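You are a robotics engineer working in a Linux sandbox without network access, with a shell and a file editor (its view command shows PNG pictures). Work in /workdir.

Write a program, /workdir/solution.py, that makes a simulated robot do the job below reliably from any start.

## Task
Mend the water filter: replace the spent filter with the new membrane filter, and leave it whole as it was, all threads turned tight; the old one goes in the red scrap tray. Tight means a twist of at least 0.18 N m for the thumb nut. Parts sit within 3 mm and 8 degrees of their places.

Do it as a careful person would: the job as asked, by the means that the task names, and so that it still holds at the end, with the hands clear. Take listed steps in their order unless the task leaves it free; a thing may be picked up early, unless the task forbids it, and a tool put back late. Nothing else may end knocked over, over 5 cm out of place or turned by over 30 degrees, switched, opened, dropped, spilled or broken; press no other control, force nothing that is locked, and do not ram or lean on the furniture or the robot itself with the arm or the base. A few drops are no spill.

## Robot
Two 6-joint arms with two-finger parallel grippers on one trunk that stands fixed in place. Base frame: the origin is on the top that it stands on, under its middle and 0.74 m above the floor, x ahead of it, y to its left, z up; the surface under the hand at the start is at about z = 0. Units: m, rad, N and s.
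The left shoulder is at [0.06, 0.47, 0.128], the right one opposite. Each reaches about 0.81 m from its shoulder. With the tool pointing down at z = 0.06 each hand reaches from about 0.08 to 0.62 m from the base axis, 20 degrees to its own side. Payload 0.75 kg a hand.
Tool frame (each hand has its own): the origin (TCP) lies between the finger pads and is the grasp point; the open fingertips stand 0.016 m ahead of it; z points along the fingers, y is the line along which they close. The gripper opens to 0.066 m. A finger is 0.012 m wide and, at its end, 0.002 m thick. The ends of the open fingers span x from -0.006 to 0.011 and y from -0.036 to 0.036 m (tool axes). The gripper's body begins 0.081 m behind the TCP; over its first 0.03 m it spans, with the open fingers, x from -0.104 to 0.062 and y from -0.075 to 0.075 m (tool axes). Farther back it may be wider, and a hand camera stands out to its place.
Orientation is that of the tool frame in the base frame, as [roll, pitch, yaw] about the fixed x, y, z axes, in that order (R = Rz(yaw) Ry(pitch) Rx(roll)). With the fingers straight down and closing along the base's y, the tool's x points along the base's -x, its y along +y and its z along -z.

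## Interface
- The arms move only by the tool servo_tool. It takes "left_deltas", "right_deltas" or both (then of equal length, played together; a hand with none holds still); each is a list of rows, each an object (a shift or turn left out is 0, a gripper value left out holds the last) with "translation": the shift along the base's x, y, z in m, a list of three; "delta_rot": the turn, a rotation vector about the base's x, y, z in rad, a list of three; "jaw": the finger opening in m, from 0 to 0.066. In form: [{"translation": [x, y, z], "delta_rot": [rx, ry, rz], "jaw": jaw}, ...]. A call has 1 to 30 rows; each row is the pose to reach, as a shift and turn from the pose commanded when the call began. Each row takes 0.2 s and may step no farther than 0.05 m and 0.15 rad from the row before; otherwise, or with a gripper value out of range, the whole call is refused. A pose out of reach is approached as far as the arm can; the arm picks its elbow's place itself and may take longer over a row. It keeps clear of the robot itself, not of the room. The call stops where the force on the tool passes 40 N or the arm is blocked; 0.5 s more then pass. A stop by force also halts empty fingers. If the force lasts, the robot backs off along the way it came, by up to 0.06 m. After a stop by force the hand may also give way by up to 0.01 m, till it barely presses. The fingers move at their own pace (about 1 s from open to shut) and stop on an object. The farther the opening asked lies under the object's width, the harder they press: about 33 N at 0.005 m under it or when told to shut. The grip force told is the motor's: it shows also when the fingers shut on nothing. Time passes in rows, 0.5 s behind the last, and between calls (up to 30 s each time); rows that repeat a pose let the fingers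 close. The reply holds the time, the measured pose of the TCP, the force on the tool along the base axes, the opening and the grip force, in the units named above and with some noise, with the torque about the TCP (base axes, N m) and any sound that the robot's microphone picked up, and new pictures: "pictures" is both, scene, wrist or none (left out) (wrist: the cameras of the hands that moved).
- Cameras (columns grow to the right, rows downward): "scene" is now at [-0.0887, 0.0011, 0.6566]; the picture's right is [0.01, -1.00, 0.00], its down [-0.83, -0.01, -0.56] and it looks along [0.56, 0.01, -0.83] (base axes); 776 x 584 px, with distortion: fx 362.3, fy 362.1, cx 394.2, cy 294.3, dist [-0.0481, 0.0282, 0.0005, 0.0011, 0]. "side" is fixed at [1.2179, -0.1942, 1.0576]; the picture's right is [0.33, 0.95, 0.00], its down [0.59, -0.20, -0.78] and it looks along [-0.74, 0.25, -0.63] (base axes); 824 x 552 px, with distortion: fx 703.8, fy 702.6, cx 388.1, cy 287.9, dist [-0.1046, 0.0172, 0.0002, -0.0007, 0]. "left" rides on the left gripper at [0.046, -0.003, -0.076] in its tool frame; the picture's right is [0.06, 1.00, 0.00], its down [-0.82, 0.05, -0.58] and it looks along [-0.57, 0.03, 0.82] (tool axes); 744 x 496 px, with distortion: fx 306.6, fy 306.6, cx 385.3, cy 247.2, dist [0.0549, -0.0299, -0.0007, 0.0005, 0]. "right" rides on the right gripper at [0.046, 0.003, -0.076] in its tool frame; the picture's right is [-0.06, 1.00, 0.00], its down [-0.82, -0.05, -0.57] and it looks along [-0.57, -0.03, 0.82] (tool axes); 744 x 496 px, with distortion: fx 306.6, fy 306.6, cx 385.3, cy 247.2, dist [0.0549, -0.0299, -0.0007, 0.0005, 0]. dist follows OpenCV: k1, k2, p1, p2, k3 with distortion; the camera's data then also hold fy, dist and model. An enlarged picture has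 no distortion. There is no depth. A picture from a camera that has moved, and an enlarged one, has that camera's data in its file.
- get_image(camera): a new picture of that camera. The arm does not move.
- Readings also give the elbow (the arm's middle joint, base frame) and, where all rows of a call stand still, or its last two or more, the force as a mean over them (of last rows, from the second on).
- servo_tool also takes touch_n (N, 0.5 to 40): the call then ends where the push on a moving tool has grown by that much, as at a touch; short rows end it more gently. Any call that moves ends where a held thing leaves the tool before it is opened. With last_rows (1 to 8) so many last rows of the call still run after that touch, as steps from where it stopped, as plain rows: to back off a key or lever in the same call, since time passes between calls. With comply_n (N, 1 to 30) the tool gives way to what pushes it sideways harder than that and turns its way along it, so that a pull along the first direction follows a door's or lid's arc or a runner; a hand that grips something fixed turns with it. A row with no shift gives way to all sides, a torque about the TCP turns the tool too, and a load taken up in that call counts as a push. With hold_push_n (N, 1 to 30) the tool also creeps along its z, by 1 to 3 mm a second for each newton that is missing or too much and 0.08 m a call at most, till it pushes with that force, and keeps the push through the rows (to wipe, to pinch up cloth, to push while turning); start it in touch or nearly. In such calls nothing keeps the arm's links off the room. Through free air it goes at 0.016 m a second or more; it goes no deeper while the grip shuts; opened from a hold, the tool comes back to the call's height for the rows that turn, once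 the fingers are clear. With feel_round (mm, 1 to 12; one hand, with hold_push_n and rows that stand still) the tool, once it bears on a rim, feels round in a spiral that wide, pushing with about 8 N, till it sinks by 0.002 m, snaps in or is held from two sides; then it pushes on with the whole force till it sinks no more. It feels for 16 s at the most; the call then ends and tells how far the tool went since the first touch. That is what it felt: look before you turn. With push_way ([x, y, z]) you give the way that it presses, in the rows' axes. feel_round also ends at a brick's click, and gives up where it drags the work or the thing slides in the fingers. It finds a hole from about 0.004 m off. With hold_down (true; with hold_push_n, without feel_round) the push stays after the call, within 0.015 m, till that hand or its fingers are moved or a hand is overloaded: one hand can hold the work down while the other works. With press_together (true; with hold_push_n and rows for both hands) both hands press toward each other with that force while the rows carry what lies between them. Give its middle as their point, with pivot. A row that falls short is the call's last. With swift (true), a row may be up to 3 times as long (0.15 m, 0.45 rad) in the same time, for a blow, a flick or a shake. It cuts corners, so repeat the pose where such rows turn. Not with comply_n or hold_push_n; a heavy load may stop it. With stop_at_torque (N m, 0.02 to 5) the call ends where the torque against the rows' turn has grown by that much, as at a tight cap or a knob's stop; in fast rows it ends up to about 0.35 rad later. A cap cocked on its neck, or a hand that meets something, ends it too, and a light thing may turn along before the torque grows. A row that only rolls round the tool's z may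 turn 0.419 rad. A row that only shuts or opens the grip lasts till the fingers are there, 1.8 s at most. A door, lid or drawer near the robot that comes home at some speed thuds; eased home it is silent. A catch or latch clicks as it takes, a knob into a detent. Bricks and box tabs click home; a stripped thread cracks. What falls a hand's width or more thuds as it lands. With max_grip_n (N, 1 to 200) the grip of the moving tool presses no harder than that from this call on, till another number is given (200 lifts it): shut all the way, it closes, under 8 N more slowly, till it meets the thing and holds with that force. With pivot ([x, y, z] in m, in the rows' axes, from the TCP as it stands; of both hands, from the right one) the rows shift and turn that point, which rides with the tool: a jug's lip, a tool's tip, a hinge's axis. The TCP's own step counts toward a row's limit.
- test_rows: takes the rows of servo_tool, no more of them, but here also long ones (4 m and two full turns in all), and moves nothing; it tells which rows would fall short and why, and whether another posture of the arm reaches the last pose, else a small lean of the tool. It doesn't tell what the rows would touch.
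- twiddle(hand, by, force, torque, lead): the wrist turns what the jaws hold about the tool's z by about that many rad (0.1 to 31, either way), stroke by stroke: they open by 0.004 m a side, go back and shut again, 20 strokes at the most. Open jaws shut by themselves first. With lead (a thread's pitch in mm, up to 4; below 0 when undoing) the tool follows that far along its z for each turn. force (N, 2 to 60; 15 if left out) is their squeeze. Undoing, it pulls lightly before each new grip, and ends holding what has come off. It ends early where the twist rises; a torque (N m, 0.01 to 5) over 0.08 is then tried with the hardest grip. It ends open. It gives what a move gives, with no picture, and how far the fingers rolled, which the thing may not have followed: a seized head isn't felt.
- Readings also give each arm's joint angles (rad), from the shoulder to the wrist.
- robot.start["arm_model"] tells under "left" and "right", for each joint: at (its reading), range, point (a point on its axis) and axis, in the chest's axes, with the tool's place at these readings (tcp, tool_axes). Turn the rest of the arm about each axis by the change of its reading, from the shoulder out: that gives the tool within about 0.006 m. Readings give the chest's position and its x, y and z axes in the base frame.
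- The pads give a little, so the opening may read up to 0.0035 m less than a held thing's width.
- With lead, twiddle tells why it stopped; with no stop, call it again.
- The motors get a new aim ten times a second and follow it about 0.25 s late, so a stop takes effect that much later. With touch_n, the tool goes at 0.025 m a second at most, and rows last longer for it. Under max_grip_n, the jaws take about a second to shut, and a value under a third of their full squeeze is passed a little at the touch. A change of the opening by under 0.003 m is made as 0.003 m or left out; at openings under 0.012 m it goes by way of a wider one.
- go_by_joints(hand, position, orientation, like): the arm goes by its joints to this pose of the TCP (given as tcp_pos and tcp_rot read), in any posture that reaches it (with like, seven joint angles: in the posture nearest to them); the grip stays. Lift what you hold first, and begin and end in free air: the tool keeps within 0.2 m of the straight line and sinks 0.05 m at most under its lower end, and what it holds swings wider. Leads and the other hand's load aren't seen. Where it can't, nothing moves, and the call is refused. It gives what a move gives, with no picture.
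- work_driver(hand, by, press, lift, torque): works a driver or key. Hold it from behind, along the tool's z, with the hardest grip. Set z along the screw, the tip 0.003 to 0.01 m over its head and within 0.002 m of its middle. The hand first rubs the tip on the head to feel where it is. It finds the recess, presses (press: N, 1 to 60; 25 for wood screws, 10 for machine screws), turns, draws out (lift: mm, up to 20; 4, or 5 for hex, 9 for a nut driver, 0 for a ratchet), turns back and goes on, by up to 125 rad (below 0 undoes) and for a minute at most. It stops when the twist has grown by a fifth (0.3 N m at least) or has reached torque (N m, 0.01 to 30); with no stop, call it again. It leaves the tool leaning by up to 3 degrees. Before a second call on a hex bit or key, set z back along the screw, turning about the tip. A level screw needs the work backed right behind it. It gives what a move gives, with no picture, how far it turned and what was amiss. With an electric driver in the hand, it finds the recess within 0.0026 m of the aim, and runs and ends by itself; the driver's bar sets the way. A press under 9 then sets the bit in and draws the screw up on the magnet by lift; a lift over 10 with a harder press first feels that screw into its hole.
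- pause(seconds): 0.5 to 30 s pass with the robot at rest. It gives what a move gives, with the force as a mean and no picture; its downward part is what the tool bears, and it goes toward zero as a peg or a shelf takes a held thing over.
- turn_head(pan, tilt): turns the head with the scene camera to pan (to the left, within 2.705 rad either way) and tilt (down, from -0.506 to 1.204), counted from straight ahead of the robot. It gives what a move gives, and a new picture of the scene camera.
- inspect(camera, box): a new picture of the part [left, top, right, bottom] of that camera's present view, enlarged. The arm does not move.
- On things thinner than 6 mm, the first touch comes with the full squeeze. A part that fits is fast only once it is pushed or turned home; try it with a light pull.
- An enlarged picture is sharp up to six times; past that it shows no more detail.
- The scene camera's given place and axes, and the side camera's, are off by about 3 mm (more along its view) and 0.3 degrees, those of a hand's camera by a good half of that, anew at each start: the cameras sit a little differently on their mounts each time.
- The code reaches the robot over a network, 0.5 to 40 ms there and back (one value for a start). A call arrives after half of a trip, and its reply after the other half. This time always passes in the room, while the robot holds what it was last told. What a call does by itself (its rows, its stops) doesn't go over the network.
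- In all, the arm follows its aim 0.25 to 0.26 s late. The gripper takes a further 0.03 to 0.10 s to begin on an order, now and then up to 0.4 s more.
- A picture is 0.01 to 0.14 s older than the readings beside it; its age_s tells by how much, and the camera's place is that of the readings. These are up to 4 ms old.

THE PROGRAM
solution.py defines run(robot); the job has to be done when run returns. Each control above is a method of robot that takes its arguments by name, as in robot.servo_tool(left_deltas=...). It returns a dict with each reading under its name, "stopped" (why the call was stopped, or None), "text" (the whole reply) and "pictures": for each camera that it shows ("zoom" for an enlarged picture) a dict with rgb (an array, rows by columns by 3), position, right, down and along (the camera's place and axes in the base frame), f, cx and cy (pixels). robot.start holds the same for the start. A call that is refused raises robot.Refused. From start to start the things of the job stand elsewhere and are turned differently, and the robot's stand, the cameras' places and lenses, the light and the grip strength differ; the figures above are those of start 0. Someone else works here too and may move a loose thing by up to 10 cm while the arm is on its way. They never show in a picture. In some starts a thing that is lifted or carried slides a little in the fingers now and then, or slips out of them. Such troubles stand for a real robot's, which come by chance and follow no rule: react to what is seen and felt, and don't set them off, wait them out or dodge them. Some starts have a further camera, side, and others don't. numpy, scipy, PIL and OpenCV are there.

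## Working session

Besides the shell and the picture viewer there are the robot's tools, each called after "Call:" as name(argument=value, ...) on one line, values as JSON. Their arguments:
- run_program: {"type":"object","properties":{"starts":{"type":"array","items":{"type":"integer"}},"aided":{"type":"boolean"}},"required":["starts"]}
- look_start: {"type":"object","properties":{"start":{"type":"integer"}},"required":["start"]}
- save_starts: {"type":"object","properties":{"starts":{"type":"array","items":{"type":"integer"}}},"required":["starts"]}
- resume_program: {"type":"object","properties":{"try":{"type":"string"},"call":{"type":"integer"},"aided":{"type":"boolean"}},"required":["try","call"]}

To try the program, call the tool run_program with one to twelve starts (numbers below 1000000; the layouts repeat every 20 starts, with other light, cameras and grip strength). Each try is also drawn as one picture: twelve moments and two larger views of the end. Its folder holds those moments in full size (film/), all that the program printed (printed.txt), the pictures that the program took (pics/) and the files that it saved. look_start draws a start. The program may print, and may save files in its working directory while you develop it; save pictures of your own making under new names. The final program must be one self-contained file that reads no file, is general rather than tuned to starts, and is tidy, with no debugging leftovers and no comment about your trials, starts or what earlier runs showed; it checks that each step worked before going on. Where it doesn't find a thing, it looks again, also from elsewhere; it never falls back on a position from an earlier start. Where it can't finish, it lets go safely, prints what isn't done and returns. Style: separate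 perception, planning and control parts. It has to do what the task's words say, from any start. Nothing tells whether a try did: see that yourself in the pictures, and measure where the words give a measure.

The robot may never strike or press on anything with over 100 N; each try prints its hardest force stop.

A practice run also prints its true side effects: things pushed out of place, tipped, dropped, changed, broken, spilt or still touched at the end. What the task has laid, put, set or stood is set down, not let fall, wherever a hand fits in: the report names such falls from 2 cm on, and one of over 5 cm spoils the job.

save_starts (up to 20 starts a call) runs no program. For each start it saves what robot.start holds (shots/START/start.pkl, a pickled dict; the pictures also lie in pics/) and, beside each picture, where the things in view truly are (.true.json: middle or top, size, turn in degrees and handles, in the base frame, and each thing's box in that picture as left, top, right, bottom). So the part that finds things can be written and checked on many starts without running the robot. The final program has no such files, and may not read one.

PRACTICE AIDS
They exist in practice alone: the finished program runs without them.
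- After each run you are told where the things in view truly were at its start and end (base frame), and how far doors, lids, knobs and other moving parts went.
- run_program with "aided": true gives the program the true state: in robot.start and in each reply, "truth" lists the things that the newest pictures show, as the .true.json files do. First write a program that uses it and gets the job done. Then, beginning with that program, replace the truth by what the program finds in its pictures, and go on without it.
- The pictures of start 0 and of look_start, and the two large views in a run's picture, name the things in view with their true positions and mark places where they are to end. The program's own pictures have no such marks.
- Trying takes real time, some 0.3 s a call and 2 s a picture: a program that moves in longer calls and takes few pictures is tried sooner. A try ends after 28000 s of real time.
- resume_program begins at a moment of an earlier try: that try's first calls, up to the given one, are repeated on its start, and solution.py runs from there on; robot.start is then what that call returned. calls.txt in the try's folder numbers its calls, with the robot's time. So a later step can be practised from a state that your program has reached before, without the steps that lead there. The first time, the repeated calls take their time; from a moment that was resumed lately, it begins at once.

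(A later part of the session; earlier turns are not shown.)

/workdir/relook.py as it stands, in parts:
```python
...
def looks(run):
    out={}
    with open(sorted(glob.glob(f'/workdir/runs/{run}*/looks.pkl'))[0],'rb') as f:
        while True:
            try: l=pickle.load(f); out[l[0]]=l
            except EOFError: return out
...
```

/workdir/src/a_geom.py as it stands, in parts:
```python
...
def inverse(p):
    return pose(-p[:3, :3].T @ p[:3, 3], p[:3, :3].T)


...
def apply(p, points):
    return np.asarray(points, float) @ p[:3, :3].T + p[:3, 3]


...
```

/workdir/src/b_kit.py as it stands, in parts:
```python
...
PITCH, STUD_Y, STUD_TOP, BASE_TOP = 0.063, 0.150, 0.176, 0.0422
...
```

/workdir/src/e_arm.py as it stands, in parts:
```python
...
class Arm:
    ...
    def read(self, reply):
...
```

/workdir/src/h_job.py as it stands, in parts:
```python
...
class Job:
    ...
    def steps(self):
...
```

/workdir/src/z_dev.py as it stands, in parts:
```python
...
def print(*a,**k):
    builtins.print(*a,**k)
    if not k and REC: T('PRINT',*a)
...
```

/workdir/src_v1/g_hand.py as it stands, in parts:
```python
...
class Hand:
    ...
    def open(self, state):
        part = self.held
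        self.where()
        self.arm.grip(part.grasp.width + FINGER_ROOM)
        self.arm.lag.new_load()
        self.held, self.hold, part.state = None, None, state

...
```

View /workdir/runs/021_start127/film.png

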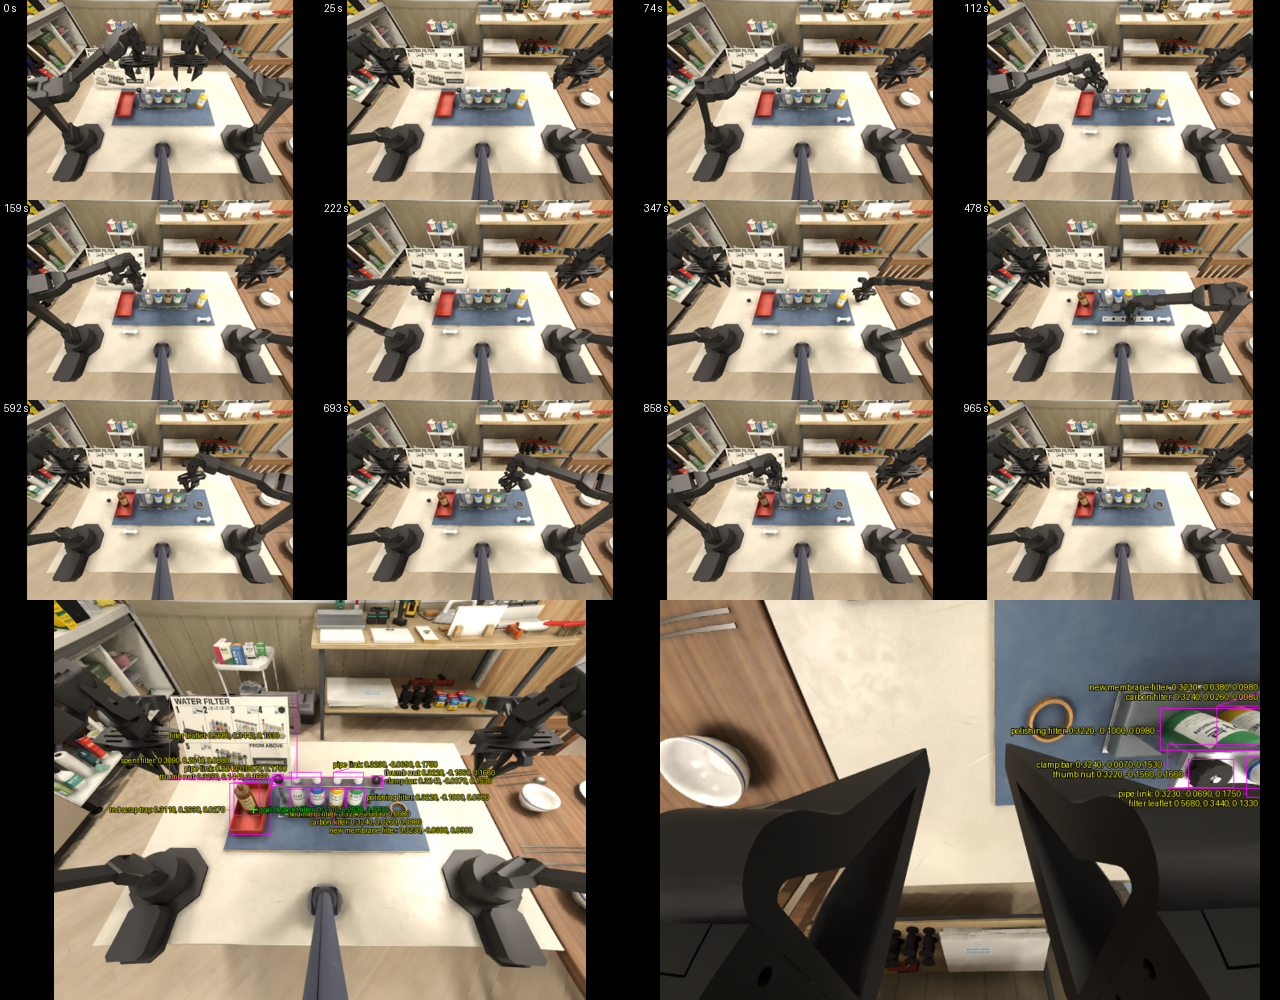

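View /workdir/runs/021_start123/film.png

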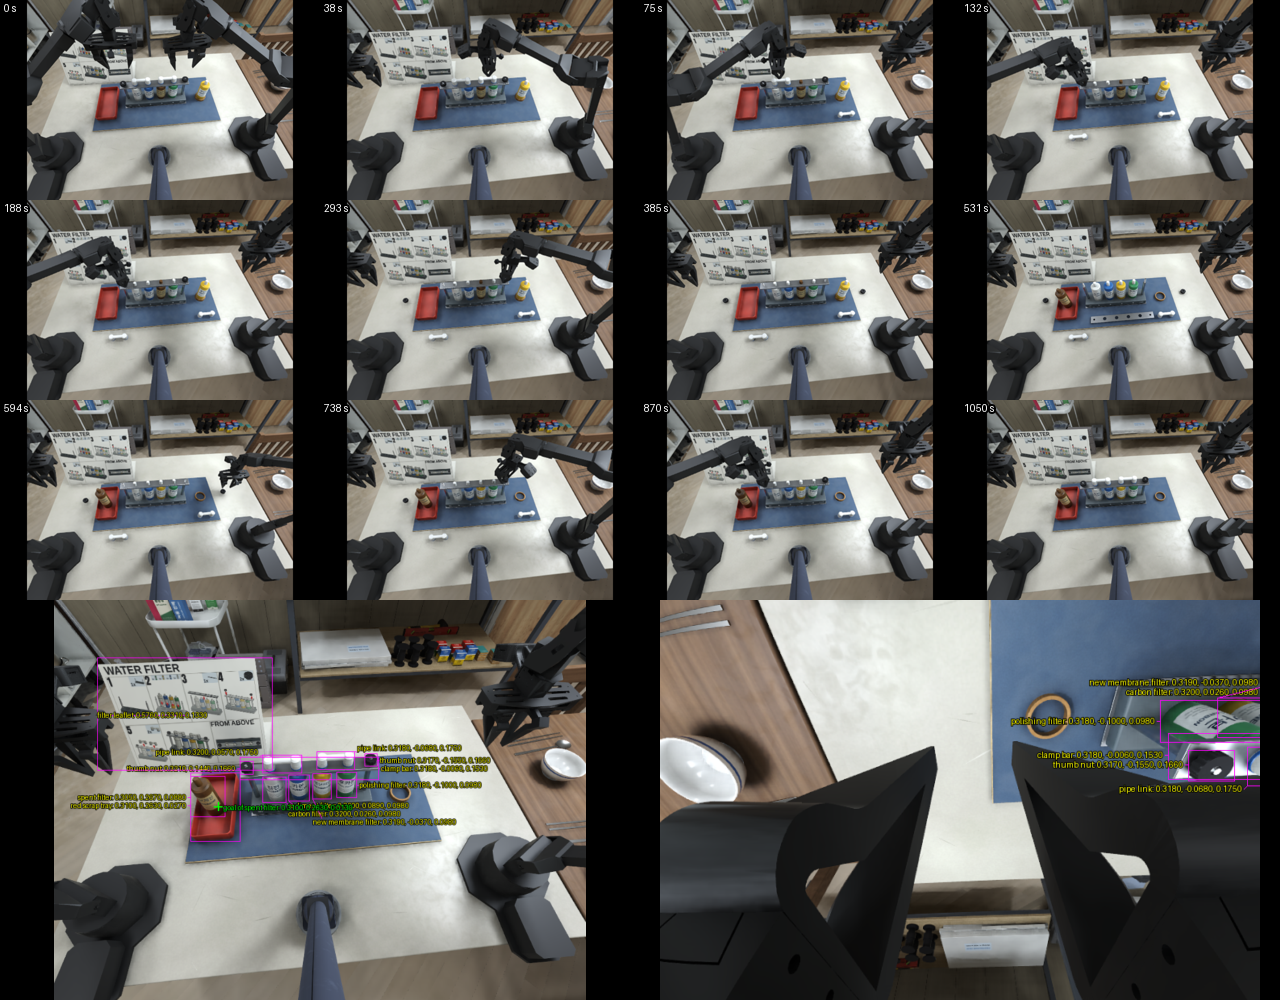

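```bash
cd /workdir; export OMP_NUM_THREADS=1; cat > t70.py <<'E'
import sys; A=sys.argv[1:]; sys.argv=sys.argv[:1]
exec(open('relook.py').read().split("if __name__")[0])
import re
allD=[]
for d in sorted(sum([glob.glob(f'runs/{a}_start*') for a in A],[])):
    K=looks(os.path.basename(d)); steps=[(int(m[1]),int(m[2])) for m in re.finditer(r'#(\d+) t\d+ ===== (\d+)',open(d+'/trace.txt').read())]
    ns=sorted(K)
    def ends(n):
        m=[k for k in ns if k>n+3]
        st=K[m[1] if len(m)>1 else ns[-1]][3]; r=inverse(st['board'])@st['rack']
        return apply(r,[(0,STUD_Y,0),(0,-STUD_Y,0)])[:,:2].ravel()
    E=np.array([ends(n) for n,s in steps[1:]])*1e3
    if len(E)<16: continue
    allD.append(np.diff(E,axis=0))
    builtins.print(os.path.basename(d),'start',E[0],'total',E[-1]-E[0])
D_=np.array(allD)
for k in range(D_.shape[1]): builtins.print(k+1,'mean',D_[:,k].mean(0),'rms',np.sqrt((D_[:,k]**2).mean(0)),'max',np.abs(D_[:,k]).max(0))
E
python3 t70.py 018 020
```

```text
018_start78 start [  10.16  150.03   10.38 -149.97] total [1.   0.71 1.16 0.71]
018_start79 start [  10.27  150.48   10.43 -149.52] total [-2.85 -0.08 -1.17 -0.07]
018_start80 start [  10.32  150.45   10.35 -149.55] total [-0.21  0.29  3.34  0.31]
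018_start81 start [  10.04  150.06   10.12 -149.94] total [-0.97  0.12  0.36  0.12]
018_start82 start [  10.05  150.11   10.17 -149.89] total [ 0.06 -0.32  0.15 -0.32]
018_start83 start [  10.22  150.27   10.34 -149.73] total [-1.22  1.53 -2.54  1.53]
018_start85 start [  10.07  150.1     9.99 -149.9 ] total [-0.62  0.7  -0.71  0.7 ]
018_start86 start [   9.98  150.47    9.98 -149.53] total [-1.68 -0.15 -2.05 -0.15]
018_start87 start [  10.26  150.57   10.15 -149.43] total [-0.4  -0.08 -2.79 -0.07]
018_start88 start [  10.2   150.52   10.27 -149.48] total [-0.63  0.15 -0.47  0.15]
018_start89 start [  10.01  150.26   10.21 -149.74] total [-0.12  0.48 -1.04  0.48]
020_start2113 start [   9.94  150.26   10.   -149.74] total [-0.46  0.4  -2.37  0.41]
020_start2114 start [  10.09  150.21   10.27 -149.79] total [-0.3  -0.1   2.65 -0.08]
020_start40 start [   9.97  150.19   10.15 -149.81] total [-0.2   0.38  0.39  0.38]
020_start56 start [   9.88  150.17   10.01 -149.83] total [-0.52  0.67 -0.11  0.67]
020_start65 start [   9.87  150.42   10.03 -149.58] total [-2.31 -0.12 -2.66 -0.12]
020_start66 start [  10.01  150.36   10.14 -149.64] total [ 0.47  0.07 -0.47  0.07]
020_start84 start [   9.73  149.82    9.94 -150.18] total [-0.73  0.89 -0.91  0.89]
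020_start90 start [   9.97  150.23   10.07 -149.77] total [0.04 0.59 0.18 0.59]
020_start91 start [  10.09  150.24   10.1  -149.76] total [-0.89  0.02 -0.24  0.02]
020_start92 start [  10.31  150.44   10.38 -149.56] total [ 0.78 -1.87 -3.52 -1.84]
020_start93 start [   9.91  150.1    10.02 -149.9 ] total [ 1.32 -0.1  -1.03 -0.09]
020_start94 start [  10.17  150.18   10.37 -149.82] total [ 0.64 -0.07  0.56 -0.07]
1 mean [-0.06  0.18 -0.16  0.18] rms [0.14 0.22 0.2  0.22] max [0.25 0.49 0.41 0.49]
2 mean [-0.13 -0.24  0.24 -0.24] rms [0.27 0.3  0.27 0.3 ] max [0.62 0.63 0.42 0.63]
3 mean [-0.84 -0.1  -0.65 -0.09] rms [1.25 0.49 0.69 0.49] max [2.66 1.55 1.35 1.56]
4 mean [-0.42  0.12 -0.52  0.13] rms [0.46 0.27 1.61 0.27] max [0.74 0.51 3.15 0.5 ]
5 mean [ 0.4  -0.22  0.31 -0.22] rms [0.43 0.28 0.35 0.28] max [0.76 0.7  0.52 0.7 ]
6 mean [-0.44  0.33 -0.19  0.33] rms [0.5  0.38 0.25 0.38] max [0.75 0.63 0.43 0.63]
7 mean [ 0.1  -0.1  -0.15 -0.1 ] rms [0.28 0.28 0.34 0.28] max [0.54 0.91 0.69 0.91]
8 mean [ 0.04 -0.01 -0.02 -0.01] rms [0.08 0.03 0.08 0.03] max [0.25 0.11 0.32 0.11]
9 mean [ 0.04 -0.1   0.1  -0.1 ] rms [0.29 0.3  0.36 0.3 ] max [0.65 0.65 0.87 0.65]
10 mean [ 0.09 -0.26  0.09 -0.26] rms [0.3  0.36 0.43 0.36] max [0.77 0.83 1.14 0.84]
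11 mean [0.68 0.65 0.32 0.65] rms [0.79 0.69 0.48 0.69] max [1.38 1.03 0.84 1.03]
12 mean [-0.72  0.24  0.36  0.24] rms [0.84 0.31 0.48 0.31] max [1.63 0.7  1.08 0.69]
13 mean [ 1.04 -0.28 -0.37 -0.28] rms [1.12 0.35 0.52 0.36] max [1.61 0.62 1.1  0.64]
14 mean [ 0.04 -0.13 -0.   -0.13] rms [0.19 0.23 0.27 0.23] max [0.58 0.55 0.58 0.55]
15 mean [-0.25  0.08  0.05  0.08] rms [0.27 0.22 0.19 0.22] max [0.4  0.44 0.38 0.44]
```

```bash
cd /workdir; ls; cmp solution.py v/final_v9.py && echo same; wc -l solution.py src/*; ls runs | tail -40; cat build.sh
```

```text
H.py
__pycache__
ba.py
build.sh
cal1.py
ck
dev.py
f1.py
f2.py
fl1.py
fl2.py
fl3.py
fl4.py
kin0.py
mc.py
mc2.py
mc3.py
mc4.py
mc5.py
mc6.py
mc7.py
mock.py
mont.py
pd1.py
pd2.py
pics
plot.py
relook.py
rl2.py
runs
shots
sl.py
solution.py
src
src_old
src_v1
src_v2
src_v3
src_v4
src_v5
src_v6
src_v7
src_v8
src_v9
start0
t1.py
t10.py
t11.py
t12.py
t13.py
t14.py
t15.py
t16.py
t17.py
t18.py
t19.py
t2.py
t20.py
t21.py
t22.py
t23.py
t24.py
t25.py
t26.py
t27.py
t28.py
t3.py
t30.py
t31.py
t32.py
t33.py
t34.py
t4.py
t40.py
t41.py
t42.py
t43.py
t44.py
t45.py
t46.py
t47.py
t48.py
t49.py
t5.py
t50.py
t51.py
t52.py
t53.py
t54.py
t55.py
t56.py
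t57.py
t6.py
t60.py
t61.py
t62.py
t63.py
t64.py
t65.py
t66.py
t67.py
t7.py
t70.py
t8.py
t9.py
v
wb1.py
wb2.py
wb3.py
same
  2438 solution.py
   255 src/a_geom.py
   128 src/b_kit.py
   348 src/c_vision.py
   362 src/d_scene.py
   344 src/e_arm.py
   245 src/f_plan.py
   342 src/g_hand.py
   403 src/h_job.py
    11 src/i_run.py
    34 src/x_exp.py
   101 src/z_dev.py
  5011 total
018_start86
018_start87
018_start88
018_start89
019_start2100
019_start2101
019_start2102
019_start2103
019_start2104
019_start2105
019_start2112
019_start2113
019_start2114
019_start2115
019_start2116
019_start2117
020_start2113
020_start2114
020_start40
020_start56
020_start65
020_start66
020_start84
020_start90
020_start91
020_start92
020_start93
020_start94
021_start120
021_start121
021_start122
021_start123
021_start124
021_start125
021_start126
021_start127
021_start128
021_start129
021_start130
021_start131
#!/bin/bash
# build.sh dev [until] | final
cd /workdir/src; cat a_geom.py b_kit.py c_vision.py d_scene.py e_arm.py f_plan.py g_hand.py h_job.py > ../solution.py
if [ "$1" = dev ]; then cat z_dev.py $3 >> ../solution.py; printf "def run(robot): dev_run(robot,${2:-99})\n" >> ../solution.py; else cat i_run.py >> ../solution.py; fi
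python3 -m py_compile ../solution.py
```

```bash
cd /workdir; cat src/h_job.py
```

```text
# ======================================================================================
# The job. Each step can be begun again from wherever a trouble has left it
# ======================================================================================

# Forces in newtons, twists in newton metres
UNDO_PULL, THREAD_PUSH = 3.0, 2.5
LINK_PUSH = (4, 6, 8, 10, 12, 14, 17, 20, 24)
BEARING_TWIST, ENOUGH_TWIST, AMPLE_TWIST = 0.12, 0.24, 0.32
ATTEMPTS = 6


class Job:
    def __init__(self, robot):
        self.scene = Scene()
        self.head = Camera(robot, "scene")
        self.hands = {side: Hand(robot, side, self.scene) for side in SIDES}
        self.bar_room = []

    def steps(self):
        return [("look the kit over", self.prepare, ()),
                ("pull the right pipe link off", self.pull_link, ("right",)),
                ("pull the left pipe link off", self.pull_link, ("left",)),
                ("unscrew the left thumb nut", self.unscrew_nut, ("left",)),
                ("unscrew the right thumb nut", self.unscrew_nut, ("right",)),
                ("lift the clamp bar off", self.lift_bar, ()),
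                ("put the spent filter in the scrap tray", self.scrap_filter, ()),
                ("put the new filter in", self.fit_filter, ()),
                ("turn its label to the front", self.align_label, ()),
                ("put the clamp bar back", self.fit_bar, ()),
                ("put the right thumb nut on", self.fit_nut, ("right",)),
                ("screw the right thumb nut tight", self.screw_nut, ("right",)),
                ("put the left thumb nut on", self.fit_nut, ("left",)),
                ("screw the left thumb nut tight", self.screw_nut, ("left",)),
                ("push the left pipe link on", self.fit_link, ("left",)),
                ("push the right pipe link on", self.fit_link, ("right",)),
                ("clear the hands", self.clear_hands, ())]

    def perform(self, text, step, arguments):
        """Does a step, with a fresh look at everything after each trouble. Tells whether it worked."""
        for attempt in range(ATTEMPTS):
            try:
                if attempt:
                    self.recover(empty_handed=attempt % 2 == 0)
                step(*arguments)
                return True
            except Trouble as trouble:
                print(f"While trying to {text}: {trouble}.")
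        return False

    # ---- Keeping track of things ----

    def close_up(self, part):
        """An enlarged picture from the head of all round a part's last place, down to the table."""
        view, points = self.head.picture(), apply(part.place, part.points)
        self.scene.register(view)
        low, high = (points.min(0) - 0.12) * (1, 1, 0), points.max(0) + (0.12, 0.12, 0)
        pixels = view.pixels_of(grid(*np.c_[low, high]))
        first = np.clip(pixels.min(0), 0, view.size - 100)
        box = np.r_[first, np.clip(pixels.max(0), first + 100, view.size)].astype(int).tolist()
        enlarged = self.head.enlarged(box)
        enlarged.place = view.place
        return enlarged

    def sight_rack(self, hand, height, *parts):
        """Has a hand look along the rack from its own end, from this much higher than it needs to be."""
        rack, sign = self.scene.rack.place, hand.arm.sign
        point = apply(rack, (0, sign * (STUD_Y + 0.07), STUD_TOP + height))
        return hand.look_at(point, [yaw_of(rack) - sign * np.pi / 2], *parts)

    def survey(self):
        """Finds the rack from the head, and gives that picture."""
        view = self.head.picture()
        if not self.scene.survey(view):
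            raise Trouble("the rack is not seen")
        return view

    def prepare(self):
        scene = self.scene
        try:
            view = self.survey()
        except Trouble:
            for hand in self.hands.values():
                hand.arm.move(hand.home, TRAVEL_SPEED)
            view = self.survey()
        for part, y in ((scene.tray, -RING_Y), (scene.fresh, RING_Y)):
            part.place = scene.board.place @ pose((0, y, MAT_TOP))
        scene.find(view, scene.tray)
        for hand in self.hands.values():
            hand.calibrate()
            hand.arm.anchor()
        for hand in self.hands.values():
            seen = self.sight_rack(hand, 0.05)
            hand.rest()
            hand.look()
            if not seen:
                raise Trouble(f"the {hand.side} hand does not see the rack")
        self.search(scene.tray)
        self.search(scene.fresh)
        planner = self.hands["right"].planner
        grip = planner.grip(scene.bar, [scene.bar.place], np.pi / 2)
        if grip is None:
            raise Trouble("the clamp bar is out of reach")
        self.bar_room = [scene.bar.stand_in(planner.parking(scene.bar, grip))]

    def recover(self, empty_handed):
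        """Gets the hands free and finds everything anew; what they hold may be put down, to be taken afresh."""
        scene = self.scene
        for hand in self.hands.values():
            hand.back_off()
        self.clear_hands()
        self.survey()
        for part in scene.parts:
            if part.state == LOST:
                self.search(part)
        for hand in self.hands.values():
            if hand.held and empty_handed:
                self.park(hand)

    def views(self, part):
        """Pictures of a part's last place from the head and from the hands, and then of the whole table."""
        point = part.centre
        yield self.close_up(part)
        for hand in self.hands_near(point):
            for heading in (0, -hand.arm.sign * np.pi / 2, hand.arm.sign * np.pi / 2):
                try:
                    self.use(hand.side).look_at(np.r_[point[:2], max(point[2], 0.16)], [heading])
                except Trouble:
                    continue
                yield hand.view
        self.clear_hands()
        view = self.head.picture()
        self.scene.register(view)
        yield view

    def search(self, part):
        """Finds a part that has gone from its place."""
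        for view in self.views(part):
            if self.scene.find(view, part):
                if part is self.scene.fresh:
                    self.scene.label_votes[:] = 0
                    self.scene.read_label(view)
                return
        raise Trouble(f"the {part.name} is nowhere to be seen")

    # ---- Handling parts ----

    def use(self, side):
        """The hand of this side, with the other one out of its way."""
        self.hands["left" if side == "right" else "right"].rest()
        return self.hands[side]

    def hands_near(self, point):
        return sorted(self.hands.values(), key=lambda hand: -hand.arm.sign * point[1])

    def clear_hands(self):
        for hand in self.hands.values():
            hand.rest()

    def fetch(self, hand, part, heading, *places):
        """Has the hand take a part and lift it clear, with a grip that also serves at these places."""
        if hand.held is not part:
            grip = lambda: hand.planner.grip(part, [part.place, *places], heading)
            for _ in range(ATTEMPTS):
                if part.state != LOOSE or (part.stands and grip() is not None):
                    break
                self.move_aside(part)
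            self.use(hand.side).take(part, grip())

    def move_aside(self, part):
        """Takes a part that is awkwardly placed with any hand and grip, and stands it where it is handy."""
        for hand in self.hands_near(part.centre):
            grip = hand.planner.grip(part, [part.place], hand.planner.outward_heading(part.centre), awkward=True)
            if grip is not None and hand.held is None:
                self.use(hand.side).take(part, grip)
                return self.park(hand)
        if part is not self.scene.bar:
            raise Trouble(f"neither hand has a grip on the {part.name}")
        self.drag_bar()

    def drag_bar(self):
        """Drags the bar out of a place where there is no room to grip it."""
        bar, hands = self.scene.bar, self.hands_near(self.scene.bar.centre)
        shift = next(hands[0].planner.slides(bar), None)
        for hand in hands * (shift is not None):
            hook = hand.planner.hook(bar, shift)
            if hook is not None:
                self.use(hand.side).drag(bar, hook, shift)
                hand.rest()
                return self.search(bar)
        raise Trouble("the clamp bar can be neither gripped nor dragged")

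    def park(self, hand):
        scene, part = self.scene, hand.held
        taken = [scene.spent.stand_in(scene.tray.place)] + self.bar_room * (part is not scene.bar)
        place = hand.planner.parking(part, inverse(hand.hold), taken)
        hand.set_down(lambda: place)

    def insert(self, hand, part, place, heading, forces, look):
        """Takes a part to its seat, place(), which look() helps to find, and presses it home."""
        if part.state == FITTED:
            hand.surround(part, hand.planner.grip(part, [part.place], heading))
            hand.close_on(part)
        else:
            if hand.held is part and hand.swung:
                self.park(hand)
            self.fetch(hand, part, heading, place())
            hand.feel_in(place, look)
        hand.push_home(place(), forces)

    def release(self, hand, height):
        """Lets go of a part in its seat, and sees that it sits there."""
        part = hand.held
        hand.leave(height, FITTED)
        hand.confirm(part)

    # ---- The thumb nuts ----

    def on_stud(self, side, height):
        height = np.clip(height, NUT_Z, THREAD_Z)
        return upright((*self.scene.studs[side].place[:2, 3], height), yaw_of(self.scene.nuts[side].place))

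    def over_stud(self, side, height):
        """The tool's pose on the stud's axis, with the pads at a nut that is this high; the roll stays."""
        place = (*self.scene.studs[side].place[:2, 3], height + self.scene.nuts[side].grasp.height)
        return pose(place, pointing_down(heading_of(self.hands[side].arm.pose))) @ pose(-EZ * PAD[2])

    def reach_nut(self, side):
        hand, nut = self.hands[side], self.scene.nuts[side]
        hand.surround(nut, pose(EZ * nut.grasp.height, pointing_down(-yaw_of(nut.place))) @ pose(-EZ * PAD[2]))

    def regrip_nut(self, side, winding):
        """Turns the open fingers round the nut to where a stroke begins, centres them and shuts them."""
        hand, nut = self.hands[side], self.scene.nuts[side]
        goal = lambda: self.over_stud(side, max(nut.place[2, 3], NUT_Z))
        hand.arm.settle(goal(), EZ * PAD[2], tolerance(3.0, 2.0, 3.0, 20))
        hand.arm.wind(winding, dwell=2)
        hand.steer(goal, EZ * PAD[2], tolerance(1.0, 1.5, 1.5, 20), lambda: hand.look(nut))
        hand.close_on(nut)

    def unscrew_nut(self, side):
        hand, nut = self.use(side), self.scene.nuts[side]
        if nut.state == FITTED:
            self.reach_nut(side)
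            for _ in range(16):
                self.regrip_nut(side, ROLL_RANGE)
                before = hand.height()
                hand.arm.wind(-ROLL_RANGE, UNDO_PULL * EZ)
                if hand.press(before + 0.007, [5]):
                    break
                hand.let_go(FITTED)
                nut.place = self.on_stud(side, before + THREAD_LEAD * ROLL_RANGE / np.pi)
            else:
                raise Trouble(f"the {nut.name} does not come off")
            hand.arm.move(self.over_stud(side, STUD_TOP + 0.025))
            hand.look()
        if hand.held:
            self.park(hand)

    def fit_nut(self, side):
        hand, nut = self.use(side), self.scene.nuts[side]
        if nut.state != FITTED:
            self.insert(hand, nut, lambda: self.on_stud(side, THREAD_Z), 0.0, TOUCH, hand.look)
            self.release(hand, THREAD_Z)

    def run_down(self, hand):
        """Turns the held nut clockwise, bit by bit, till the wrist's range ends or the nut bears on
        something. Tells whether it does."""
        arm = hand.arm
        push = THREAD_PUSH if hand.height() > THREAD_Z - THREAD_LEAD else 1.0
        steps = 5 if hand.height() > NUT_Z + 2 * THREAD_LEAD else 20
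        for winding in np.linspace(-ROLL_RANGE, ROLL_RANGE, steps + 1)[1:]:
            arm.wind(winding, -push * EZ, dwell=1)
            hand.check()
            if arm.twist() > BEARING_TWIST:
                return True
        return False

    def tighten(self, hand):
        """Twists the held nut harder and harder, till the twist is ample. Tells the greatest twist that
        it bore for two steps running."""
        arm, twist, borne = hand.arm, 0.0, 0.0
        for winding in arm.winding + np.arange(1, 17) * 0.03:
            arm.wind(winding, dwell=2)
            hand.check()
            twist, borne = arm.twist(), max(borne, min(twist, arm.twist()))
            if borne > AMPLE_TWIST:
                break
        return borne

    def screw_nut(self, side):
        hand, nut = self.use(side), self.scene.nuts[side]
        self.reach_nut(side)
        bears = False
        for _ in range(16):
            self.regrip_nut(side, -ROLL_RANGE)
            before = hand.height()
            twist = self.tighten(hand) if bears else 0.0
            bears = twist > BEARING_TWIST or self.run_down(hand)
            turns = (hand.arm.winding + ROLL_RANGE) / (2 * np.pi)
            hand.let_go(FITTED)
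            nut.place = self.on_stud(side, before - THREAD_LEAD * turns)
            if twist > ENOUGH_TWIST:
                break
        else:
            raise Trouble(f"the {nut.name} does not get tight")
        hand.retreat()
        hand.look(nut)
        hand.confirm(nut)
        if nut.place[2, 3] > NUT_Z + 0.002:
            raise Trouble(f"the {nut.name} is jammed above the bar")
        print(f"The {nut.name} is tight: {twist:.2f} N m.")

    # ---- The links, the bar and the filters ----

    def pull_link(self, side):
        hand, link = self.use(side), self.scene.links[side]
        if link.state != LOOSE:
            self.fetch(hand, link, -hand.arm.sign * np.pi / 2)
            self.park(hand)

    def lift_bar(self):
        hand, bar = self.use("right"), self.scene.bar
        if bar.state != LOOSE:
            self.fetch(hand, bar, np.pi / 2)
            self.park(hand)

    def scrap_filter(self):
        hand, spent, tray = self.use("left"), self.scene.spent, self.scene.tray
        if spent.state != LOOSE or not self.scene.in_tray(spent):
            self.fetch(hand, spent, -np.pi / 3)
            yaw = yaw_of(hand.where())
            hand.set_down(lambda: upright(tray.place[:3, 3] + EZ * TRAY_FLOOR, yaw), tray)
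            hand.confirm(spent)

    def study_label(self, hand, aside):
        """Looks at an edge of the new filter's label from close by and from this far aside of the label's middle.
        Tells whether that shows which way it faces."""
        fresh = self.scene.fresh
        for edges in ((1, -1), (-1, 1)):
            hand.look_at(apply(fresh.place, EZ * FILTER_HEIGHT), yaw_of(fresh.place) + np.array(edges) * aside, fresh)
            hand.confirm(fresh)
            if self.scene.read_label(hand.view) < 3 * DEG:
                return True
        return False

    def fit_filter(self):
        hand, fresh = self.use("right"), self.scene.fresh
        if fresh.state == LOOSE:
            if not fresh.stands:
                self.move_aside(fresh)
            self.study_label(self.use("right"), LABEL_HALF_ANGLE)
        self.insert(hand, fresh, lambda: self.scene.seat_of(fresh), 0.0, NUDGE, hand.look)
        self.release(hand, FOOT_Z)

    def align_label(self):
        """The filter may have turned in the fingers on its way; if so, it is turned in its seat."""
        scene, hand, fresh = self.scene, self.use("right"), self.scene.fresh
        for _ in range(3):
            if fresh.state != FITTED:
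                self.fit_filter()
            scene.label_votes[:] = 0
            seat = scene.seat_of(fresh)
            if not self.study_label(hand, 55 * DEG) or abs(wrapped(yaw_of(fresh.place) - yaw_of(seat))) < 3.5 * DEG:
                return
            hand.surround(fresh, hand.planner.grip(fresh, [fresh.place, seat], 0.0))
            hand.close_on(fresh)
            hand.bring(upright(hand.where()[:3, 3], yaw_of(seat)), free=False)
            self.release(hand, FOOT_Z)

    def watch_bar(self):
        """The bar hides the rack from the hand that holds it, so the other hand sights it against the stud."""
        holder, watcher, bar = self.hands["right"], self.hands["left"], self.scene.bar
        holder.look()
        seen = self.sight_rack(watcher, 0, bar)
        if seen and watcher.sees(bar):
            holder.hold = inverse(holder.arm.pose) @ bar.place
        return seen

    def fit_bar(self):
        hand, studs = self.use("right"), self.scene.studs
        place = lambda: across(studs["left"].place[:3, 3], studs["right"].place[:3, 3], BAR_Z)
        self.insert(hand, self.scene.bar, place, np.pi / 2, NUDGE, self.watch_bar)
        self.release(hand, BAR_Z)

    def fit_link(self, side):
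        hand, link, filters = self.use(side), self.scene.links[side], self.scene.in_slots()
        pair = filters[:2] if side == "left" else filters[2:]
        place = lambda: across(*(apply(part.place, EZ * FILTER_HEIGHT) for part in pair), LINK_Z)
        if link.state != FITTED or not hand.snapped:
            self.insert(hand, link, place, -hand.arm.sign * np.pi / 2, LINK_PUSH, lambda: hand.look(*pair))
            if not hand.snapped and hand.press(hand.height() + 0.004, PULL[:1]):
                raise Trouble(f"the {link.name} is not fast")
            self.release(hand, LINK_Z)

    def give_up(self):
        """Puts down what the hands hold, and draws them back."""
        for hand in self.hands.values():
            for action in (hand.back_off, lambda: hand.held and self.park(hand), hand.rest):
                try:
                    action()
                except Trouble as trouble:
                    print(f"While letting go: {trouble}.")
```

```bash
cd /workdir; cat src/g_hand.py
```

```text
# ======================================================================================
# Control: a hand that sees. It looks, takes, carries, lines up, inserts and lets go
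# ======================================================================================

def tolerance(aside, height, tilt, spin):
    return np.array([aside * MM, aside * MM, height * MM, tilt * DEG, tilt * DEG, spin * DEG])


ROUGH, FINE = tolerance(2.0, 2.5, 1.5, 2.0), tolerance(0.8, 1.3, 1.0, 1.0)
GAP = 0.004
# Forces that are tried one after the other, in newtons
TOUCH, NUDGE, PULL = (3, 4.5), (3, 5, 8), (3, 5, 8, 12, 16)


class Hand:
    def __init__(self, robot, side, scene):
        self.side, self.scene = side, scene
        self.arm = Arm(robot, side, scene.arms)
        self.planner = Planner(scene, self.arm)
        self.camera = Camera(robot, side)
        self.mount = self.told_mount = inverse(self.arm.told(self.arm.joints)) @ self.camera.first_place
        self.held, self.hold, self.first_hold = None, None, None
        self.view, self.fingers, self.outlines = None, None, []
        self.home = pose((0.24, 0.37 * self.arm.sign, 0.30), pointing_down(0))

    def calibrate(self):
        """Finds how the camera sits on the hand from its picture of the open fingers."""
        view = self.camera.picture()
        fingers = Body("fingers", finger_solids(self.arm.width, traced=True))
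        for reach in (40, 20, 60):
            view.place = self.told_mount
            freedom = Freedom([view], view.place, [2 * MM, 2 * MM, 3 * MM] + [0.2 * DEG] * 3)
            sweep(view, [fingers], freedom, reach)
            if agreement(fit([(view, [fingers])], [freedom], (8, 4, 2)), [fingers])[0] > 0.8:
                self.mount = view.place
                break
        self.locate(view)

    def look(self, *parts):
        """Takes a picture, and corrects the hand's place, the held part's and these parts' by it.
        Tells whether the surroundings were seen as expected."""
        return self.locate(self.camera.picture(), parts)

    def locate(self, view, parts=()):
        scene, chain = self.scene, self.arm.chain
        self.view, self.fingers = view, Body("fingers", finger_solids(self.arm.width))
        self.ride(self.arm.pose)
        bodies = scene.bodies() + scene.screens(self.arm) + [self.fingers]
        free = lambda: [self.freedom_of(part, part in parts) for part in scene.parts
                        if part.state == LOOSE or part is self.held or part in parts or part is scene.bar]
        riders = [self.fingers] + [self.held] * (self.held is not None)
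        found = Sighting(scene, view, bodies, riders, chain.doubt(self.arm.joints), free).search()
        if found:
            if found.surprising:
                chain.distrust()
            chain.learn(self.arm.joints, self.fingers.place, found.cover)
            self.outlines, scene.rack_doubt = found.outlines, 0.5 * MM
        else:
            wanted = [self.freedom_of(part, True) for part in scene.parts if part is self.held or part in parts]
            self.outlines = fit([(view, bodies)], wanted, (24, 12, 6, 3)) if wanted else []
        self.update_hold(bodies)
        return found is not None

    def update_hold(self, bodies):
        """Notes where the held part was seen; if it was not, searches for how far it has slid and swung."""
        part = self.held
        if part and not self.sees(part):
            pads, expected = self.fingers.place @ pose(PAD), self.fingers.place @ self.hold
            best = (0.5, expected)
            for swing in sorted(np.arange(-48, 50, 8) * DEG, key=abs):
                part.place = pads @ pose(rotation=turn(EY * swing)) @ inverse(pads) @ expected
                sweep(self.view, bodies, Freedom([part], pads, [2 * MM, 0, 6 * MM, 0, 4 * DEG, 0]), 40, [part])
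                outlines = fit([(self.view, bodies)], [self.freedom_of(part, True)], (6, 3), [part])
                share, count = agreement(outlines, [part])
                if count >= 25 and share - 0.1 * (swing != 0) > best[0]:
                    best = (share, part.place)
                if best[0] > 0.7:
                    break
            part.place = best[1]
        self.hold = part and inverse(self.fingers.place) @ part.place

    def ride(self, tool):
        """Puts all that moves with the hand where it is at this pose of the tool."""
        self.fingers.place, self.view.place = tool, tool @ self.mount
        if self.held:
            self.held.place = tool @ self.hold

    def freedom_of(self, part, wanted):
        if part is self.held:
            tool = self.fingers.place
            return Freedom([part], tool @ pose(PAD), [1.0 * MM, 0.5 * MM, 1.0 * MM, 1 * DEG, 2 * DEG, 1 * DEG])
        if part.state == HELD:
            return Freedom([part], part.place, [1.5 * MM, 0.3 * MM, 0.3 * MM, 0.1 * DEG, 0.3 * DEG, 0.3 * DEG])
        if part.state == LOOSE:
            doubt = 4 * MM if wanted else 0.5 * MM
            return level_freedom([part], part.centre, doubt, 0 if part.round and part.stands else 12 * doubt)
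        if part in self.scene.in_slots():
            return Freedom([part], part.place, [0.5 * MM, 0.5 * MM, 0, 0.2 * DEG, 0.2 * DEG, 0])
        climb = 0.5 * MM * wanted
        return Freedom([part], part.place, [0.5 * MM, 0.5 * MM, climb, 0, 0, 0 if part.round else 0.2 * DEG])

    def sees(self, part):
        share, count = agreement(self.outlines, [part])
        return share > 0.35 and count >= 12

    def confirm(self, part):
        """Makes sure that the last picture, or else a new one, shows a part in its place."""
        if not self.sees(part):
            self.look(part)
        if not self.sees(part):
            part.state = LOST
            raise Trouble(f"the {part.name} is not seen in its place")

    def where(self):
        """The place of the held part."""
        self.held.place = self.arm.pose @ self.hold
        return self.held.place

    def height(self):
        return self.where()[2, 3]

    def load(self, jaw=None):
        return self.planner.load(max(self.arm.width, jaw or 0), self.held, self.hold)

    def go(self, goal, jaw=None):
        """Travels to a pose of the tool, clear of everything."""
        self.arm.follow(self.planner.route(goal, self.load(jaw)), jaw)
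        self.check()

    def rest(self):
        if norm((self.home - self.arm.pose)[:3, 3]) > 0.03:
            self.go(self.home)

    def look_at(self, point, headings, *parts):
        viewpoint = self.planner.viewpoint(point, headings, self.load())
        if norm(difference(viewpoint, self.arm.pose) * np.repeat([1, 0.1], 3)) > 0.012:
            self.go(viewpoint)
        return self.look(*parts)

    @property
    def snapped(self):
        """Whether the part that the hand last lifted has since been heard to snap home."""
        return "snap" in self.arm.heard

    @property
    def holds(self):
        """Whether the fingers' opening suits the held part."""
        return abs(self.arm.width - self.held.grasp.width + 0.003) < 0.006

    @property
    def swung(self):
        """Whether the held part has turned so far in the fingers that it had better be taken afresh."""
        return norm(difference(self.hold, self.first_hold)[3:]) > 6 * DEG

    def check(self):
        """Makes sure that the held part is still between the fingers."""
        part = self.held
        if part and not self.holds:
            self.let_go(LOST)
            raise Trouble(f"the {part.name} is not in the fingers")

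    def steer(self, goal, point, within, look):
        """Looks and corrects till a point of the tool is where goal() has it; goal() uses the last look()."""
        for _ in range(4):
            look()
            miss = np.abs(self.arm.miss(goal(), point, within)[0]).max()
            if miss > 8:
                self.arm.move(goal())
            else:
                self.arm.settle(goal(), point, within)
                self.check()
                if miss < 5:
                    return

    def surround(self, part, grip, shut=False):
        """Brings the open fingers down on both sides of a part, or the shut ones down on it."""
        if grip is None:
            raise Trouble(f"the {self.side} hand has no grip on the {part.name}")
        goal = lambda height: drawn_back(part.place @ grip, height)
        above = 0.011 + np.max((apply(part.place, part.points) - apply(goal(0), PAD)) @ (goal(1) - goal(0))[:3, 3])
        self.go(goal(max(HOVER, above)), 0 if shut else part.grasp.width + FINGER_ROOM)
        self.look(part)
        self.confirm(part)
        self.arm.move(goal(above), 0.08)
        self.steer(lambda: goal(above), PAD, ROUGH, lambda: self.look(part))
        self.confirm(part)
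        self.arm.move(goal(0))
        self.arm.settle(goal(0), PAD, FINE)
        if (self.arm.pose - goal(0))[2, 3] > 0.003:
            raise Trouble(f"the fingers do not get down round the {part.name}")

    def close_on(self, part):
        self.arm.grip(0)
        self.arm.lag.new_load()
        hold = inverse(self.arm.pose) @ part.place
        self.held, self.hold = part, shifted(hold, -EY * apply(hold, EZ * part.grasp.height)[1])
        self.first_hold, part.state = self.hold, HELD
        self.check()

    def take(self, part, grip):
        self.surround(part, grip)
        self.close_on(part)
        self.draw_out()

    def drag(self, bar, hook, shift):
        """Slides the bar, with the shut fingertips pressed lightly into one of its holes; they have play there."""
        self.surround(bar, hook, shut=True)
        hooked = raised(bar.place @ hook, -0.008)
        self.arm.move(hooked, 0.02, free=False)
        bar.place, bar.state = shifted(bar.place, shift), LOST
        self.arm.move(shifted(hooked, shift + 0.008 * unit(shift)), 0.03, free=False)
        self.retreat()

    def let_go(self, state):
        """Opens the fingers, and notes in what state that leaves the part."""
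        part = self.held
        self.where()
        self.arm.grip(part.grasp.width + FINGER_ROOM)
        self.arm.lag.new_load()
        self.held, self.hold, part.state = None, None, state

    def retreat(self):
        goal = self.planner.way_out(self.held is not None)
        if goal is not None:
            self.arm.move(goal, 0.08)

    def carry(self, place):
        self.go(place @ inverse(self.hold))

    def bring(self, place, speed=0.05, free=True):
        """Moves the held part straight to a place."""
        self.arm.move(place @ inverse(self.hold), speed, free=free)
        self.check()

    def line_up(self, place, within, look):
        """Brings the held part to where place() has it."""
        self.steer(lambda: place() @ inverse(self.hold), self.hold[:3, 3], within, look)

    def press(self, level, forces, stall=0.2 * MM):
        """Pushes or pulls the held part towards a height, with the next force each time that it moves by
        less than 'stall' for each newton. Tells whether it got there or snapped home."""
        way = np.sign(level - self.height())
        for force in forces:
            for _ in range(10):
                before = self.height()
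                self.arm.push(way * force * EZ)
                self.check()
                moved = way * (self.height() - before)
                if way * (self.held.level(way) - level) > 0 or (way < 0 and self.snapped):
                    return True
                if moved < stall * force:
                    break
        return False

    def draw_out(self):
        """Lifts the held part straight out of its seat, or off the top that it stands on."""
        part, start = self.held, self.where()
        self.scene.rack_doubt = 2 * MM
        stages = 3 if self.scene.engaged(part) else 1
        for rise in np.linspace(0, lift_of(part), stages + 1)[1:]:
            self.bring(raised(start, rise), 0.03 if stages > 1 else 0.05, free=False)
            level = start[2, 3] + rise - 0.006
            if self.height() < level and not self.press(level, PULL):
                raise Trouble(f"the {part.name} is stuck")
        self.arm.heard = ""
        self.look()

    def set_down(self, place, *parts):
        """Sets the held part on a flat top, at place(), lets go, and sees where it stands."""
        self.carry(raised(place(), HOVER))
        self.look(*parts)
        for other in parts:
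            self.confirm(other)
        self.bring(raised(place(), GAP))
        self.line_up(lambda: raised(place(), GAP), ROUGH, self.look)
        self.press(place()[2, 3] - 0.008, TOUCH)
        self.leave(place()[2, 3], LOOSE)

    def leave(self, height, state):
        """Lets go of a part that stands at this height, draws back and looks at it."""
        part = self.held
        self.let_go(state)
        part.place = upright((*part.place[:2, 3], height), yaw_of(part.place))
        self.retreat()
        self.look(part)

    def feel_in(self, place, look):
        """Lines the held part up over its seat, place(), and dabs it down till it begins to enter."""
        part, entry = self.held, self.held.entry
        over = lambda gap: raised(place(), entry.height + gap - place()[2, 3])
        spin = entry.play / 2 / entry.span / DEG if entry.span else 1.5
        within = tolerance(entry.play / 2 / MM, 1.5, 0.5 if part is self.scene.bar else 0.8, spin)
        groping = Groping(entry)
        self.carry(over(0.025))
        if not look() and not look():
            raise Trouble("the rack is not seen in its place")
        for attempt in range(14):
            step = groping.next_step()
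            goal = lambda: self.arm.before_push(nudged(over(0), step), GAP)
            self.bring(goal(), free=attempt == 0)
            self.line_up(goal, within, look)
            self.scene.rack_doubt = 1 * MM
            sank = self.press(entry.height - 0.004, TOUCH, stall=0.05 * MM)
            tried = difference(self.where(), place())
            if sank:
                self.look()
                if self.scene.engaged(part):
                    return
            if self.swung:
                raise Trouble(f"the {part.name} has swung in the fingers")
            groping.missed(tried)
        raise Trouble(f"the {part.name} does not go in")

    def push_home(self, place, forces):
        """Lowers a part that has begun to enter to the height of its seat, and presses it on."""
        home = place[2, 3]
        seat = upright((*self.where()[:2, 3], home), yaw_of(self.where()))
        while self.height() > home + 0.006 and not self.snapped:
            level = self.height() - 0.004
            self.bring(raised(seat, max(level - home - 0.005, 0.002)), free=False)
            if self.height() > level and not self.press(level, NUDGE):
                break
        self.press(home - 0.004, forces)
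        self.look()
        if self.height() > home + 0.002:
            part = self.held
            self.draw_out()
            raise Trouble(f"the {part.name} does not go home")

    def back_off(self):
        """Gets free after a trouble: leaves a part that is in its seat there, and rises into free air."""
        if self.held:
            self.arm.grip(0)
            self.where()
            if not self.holds or self.scene.engaged(self.held):
                self.let_go(FITTED if self.holds else LOST)
        if self.arm.pose[2, 3] < self.home[2, 3] - HOVER:
            self.retreat()
        self.arm.lag = Lag()
        if not self.arm.anchored:
            self.arm.anchor()
```

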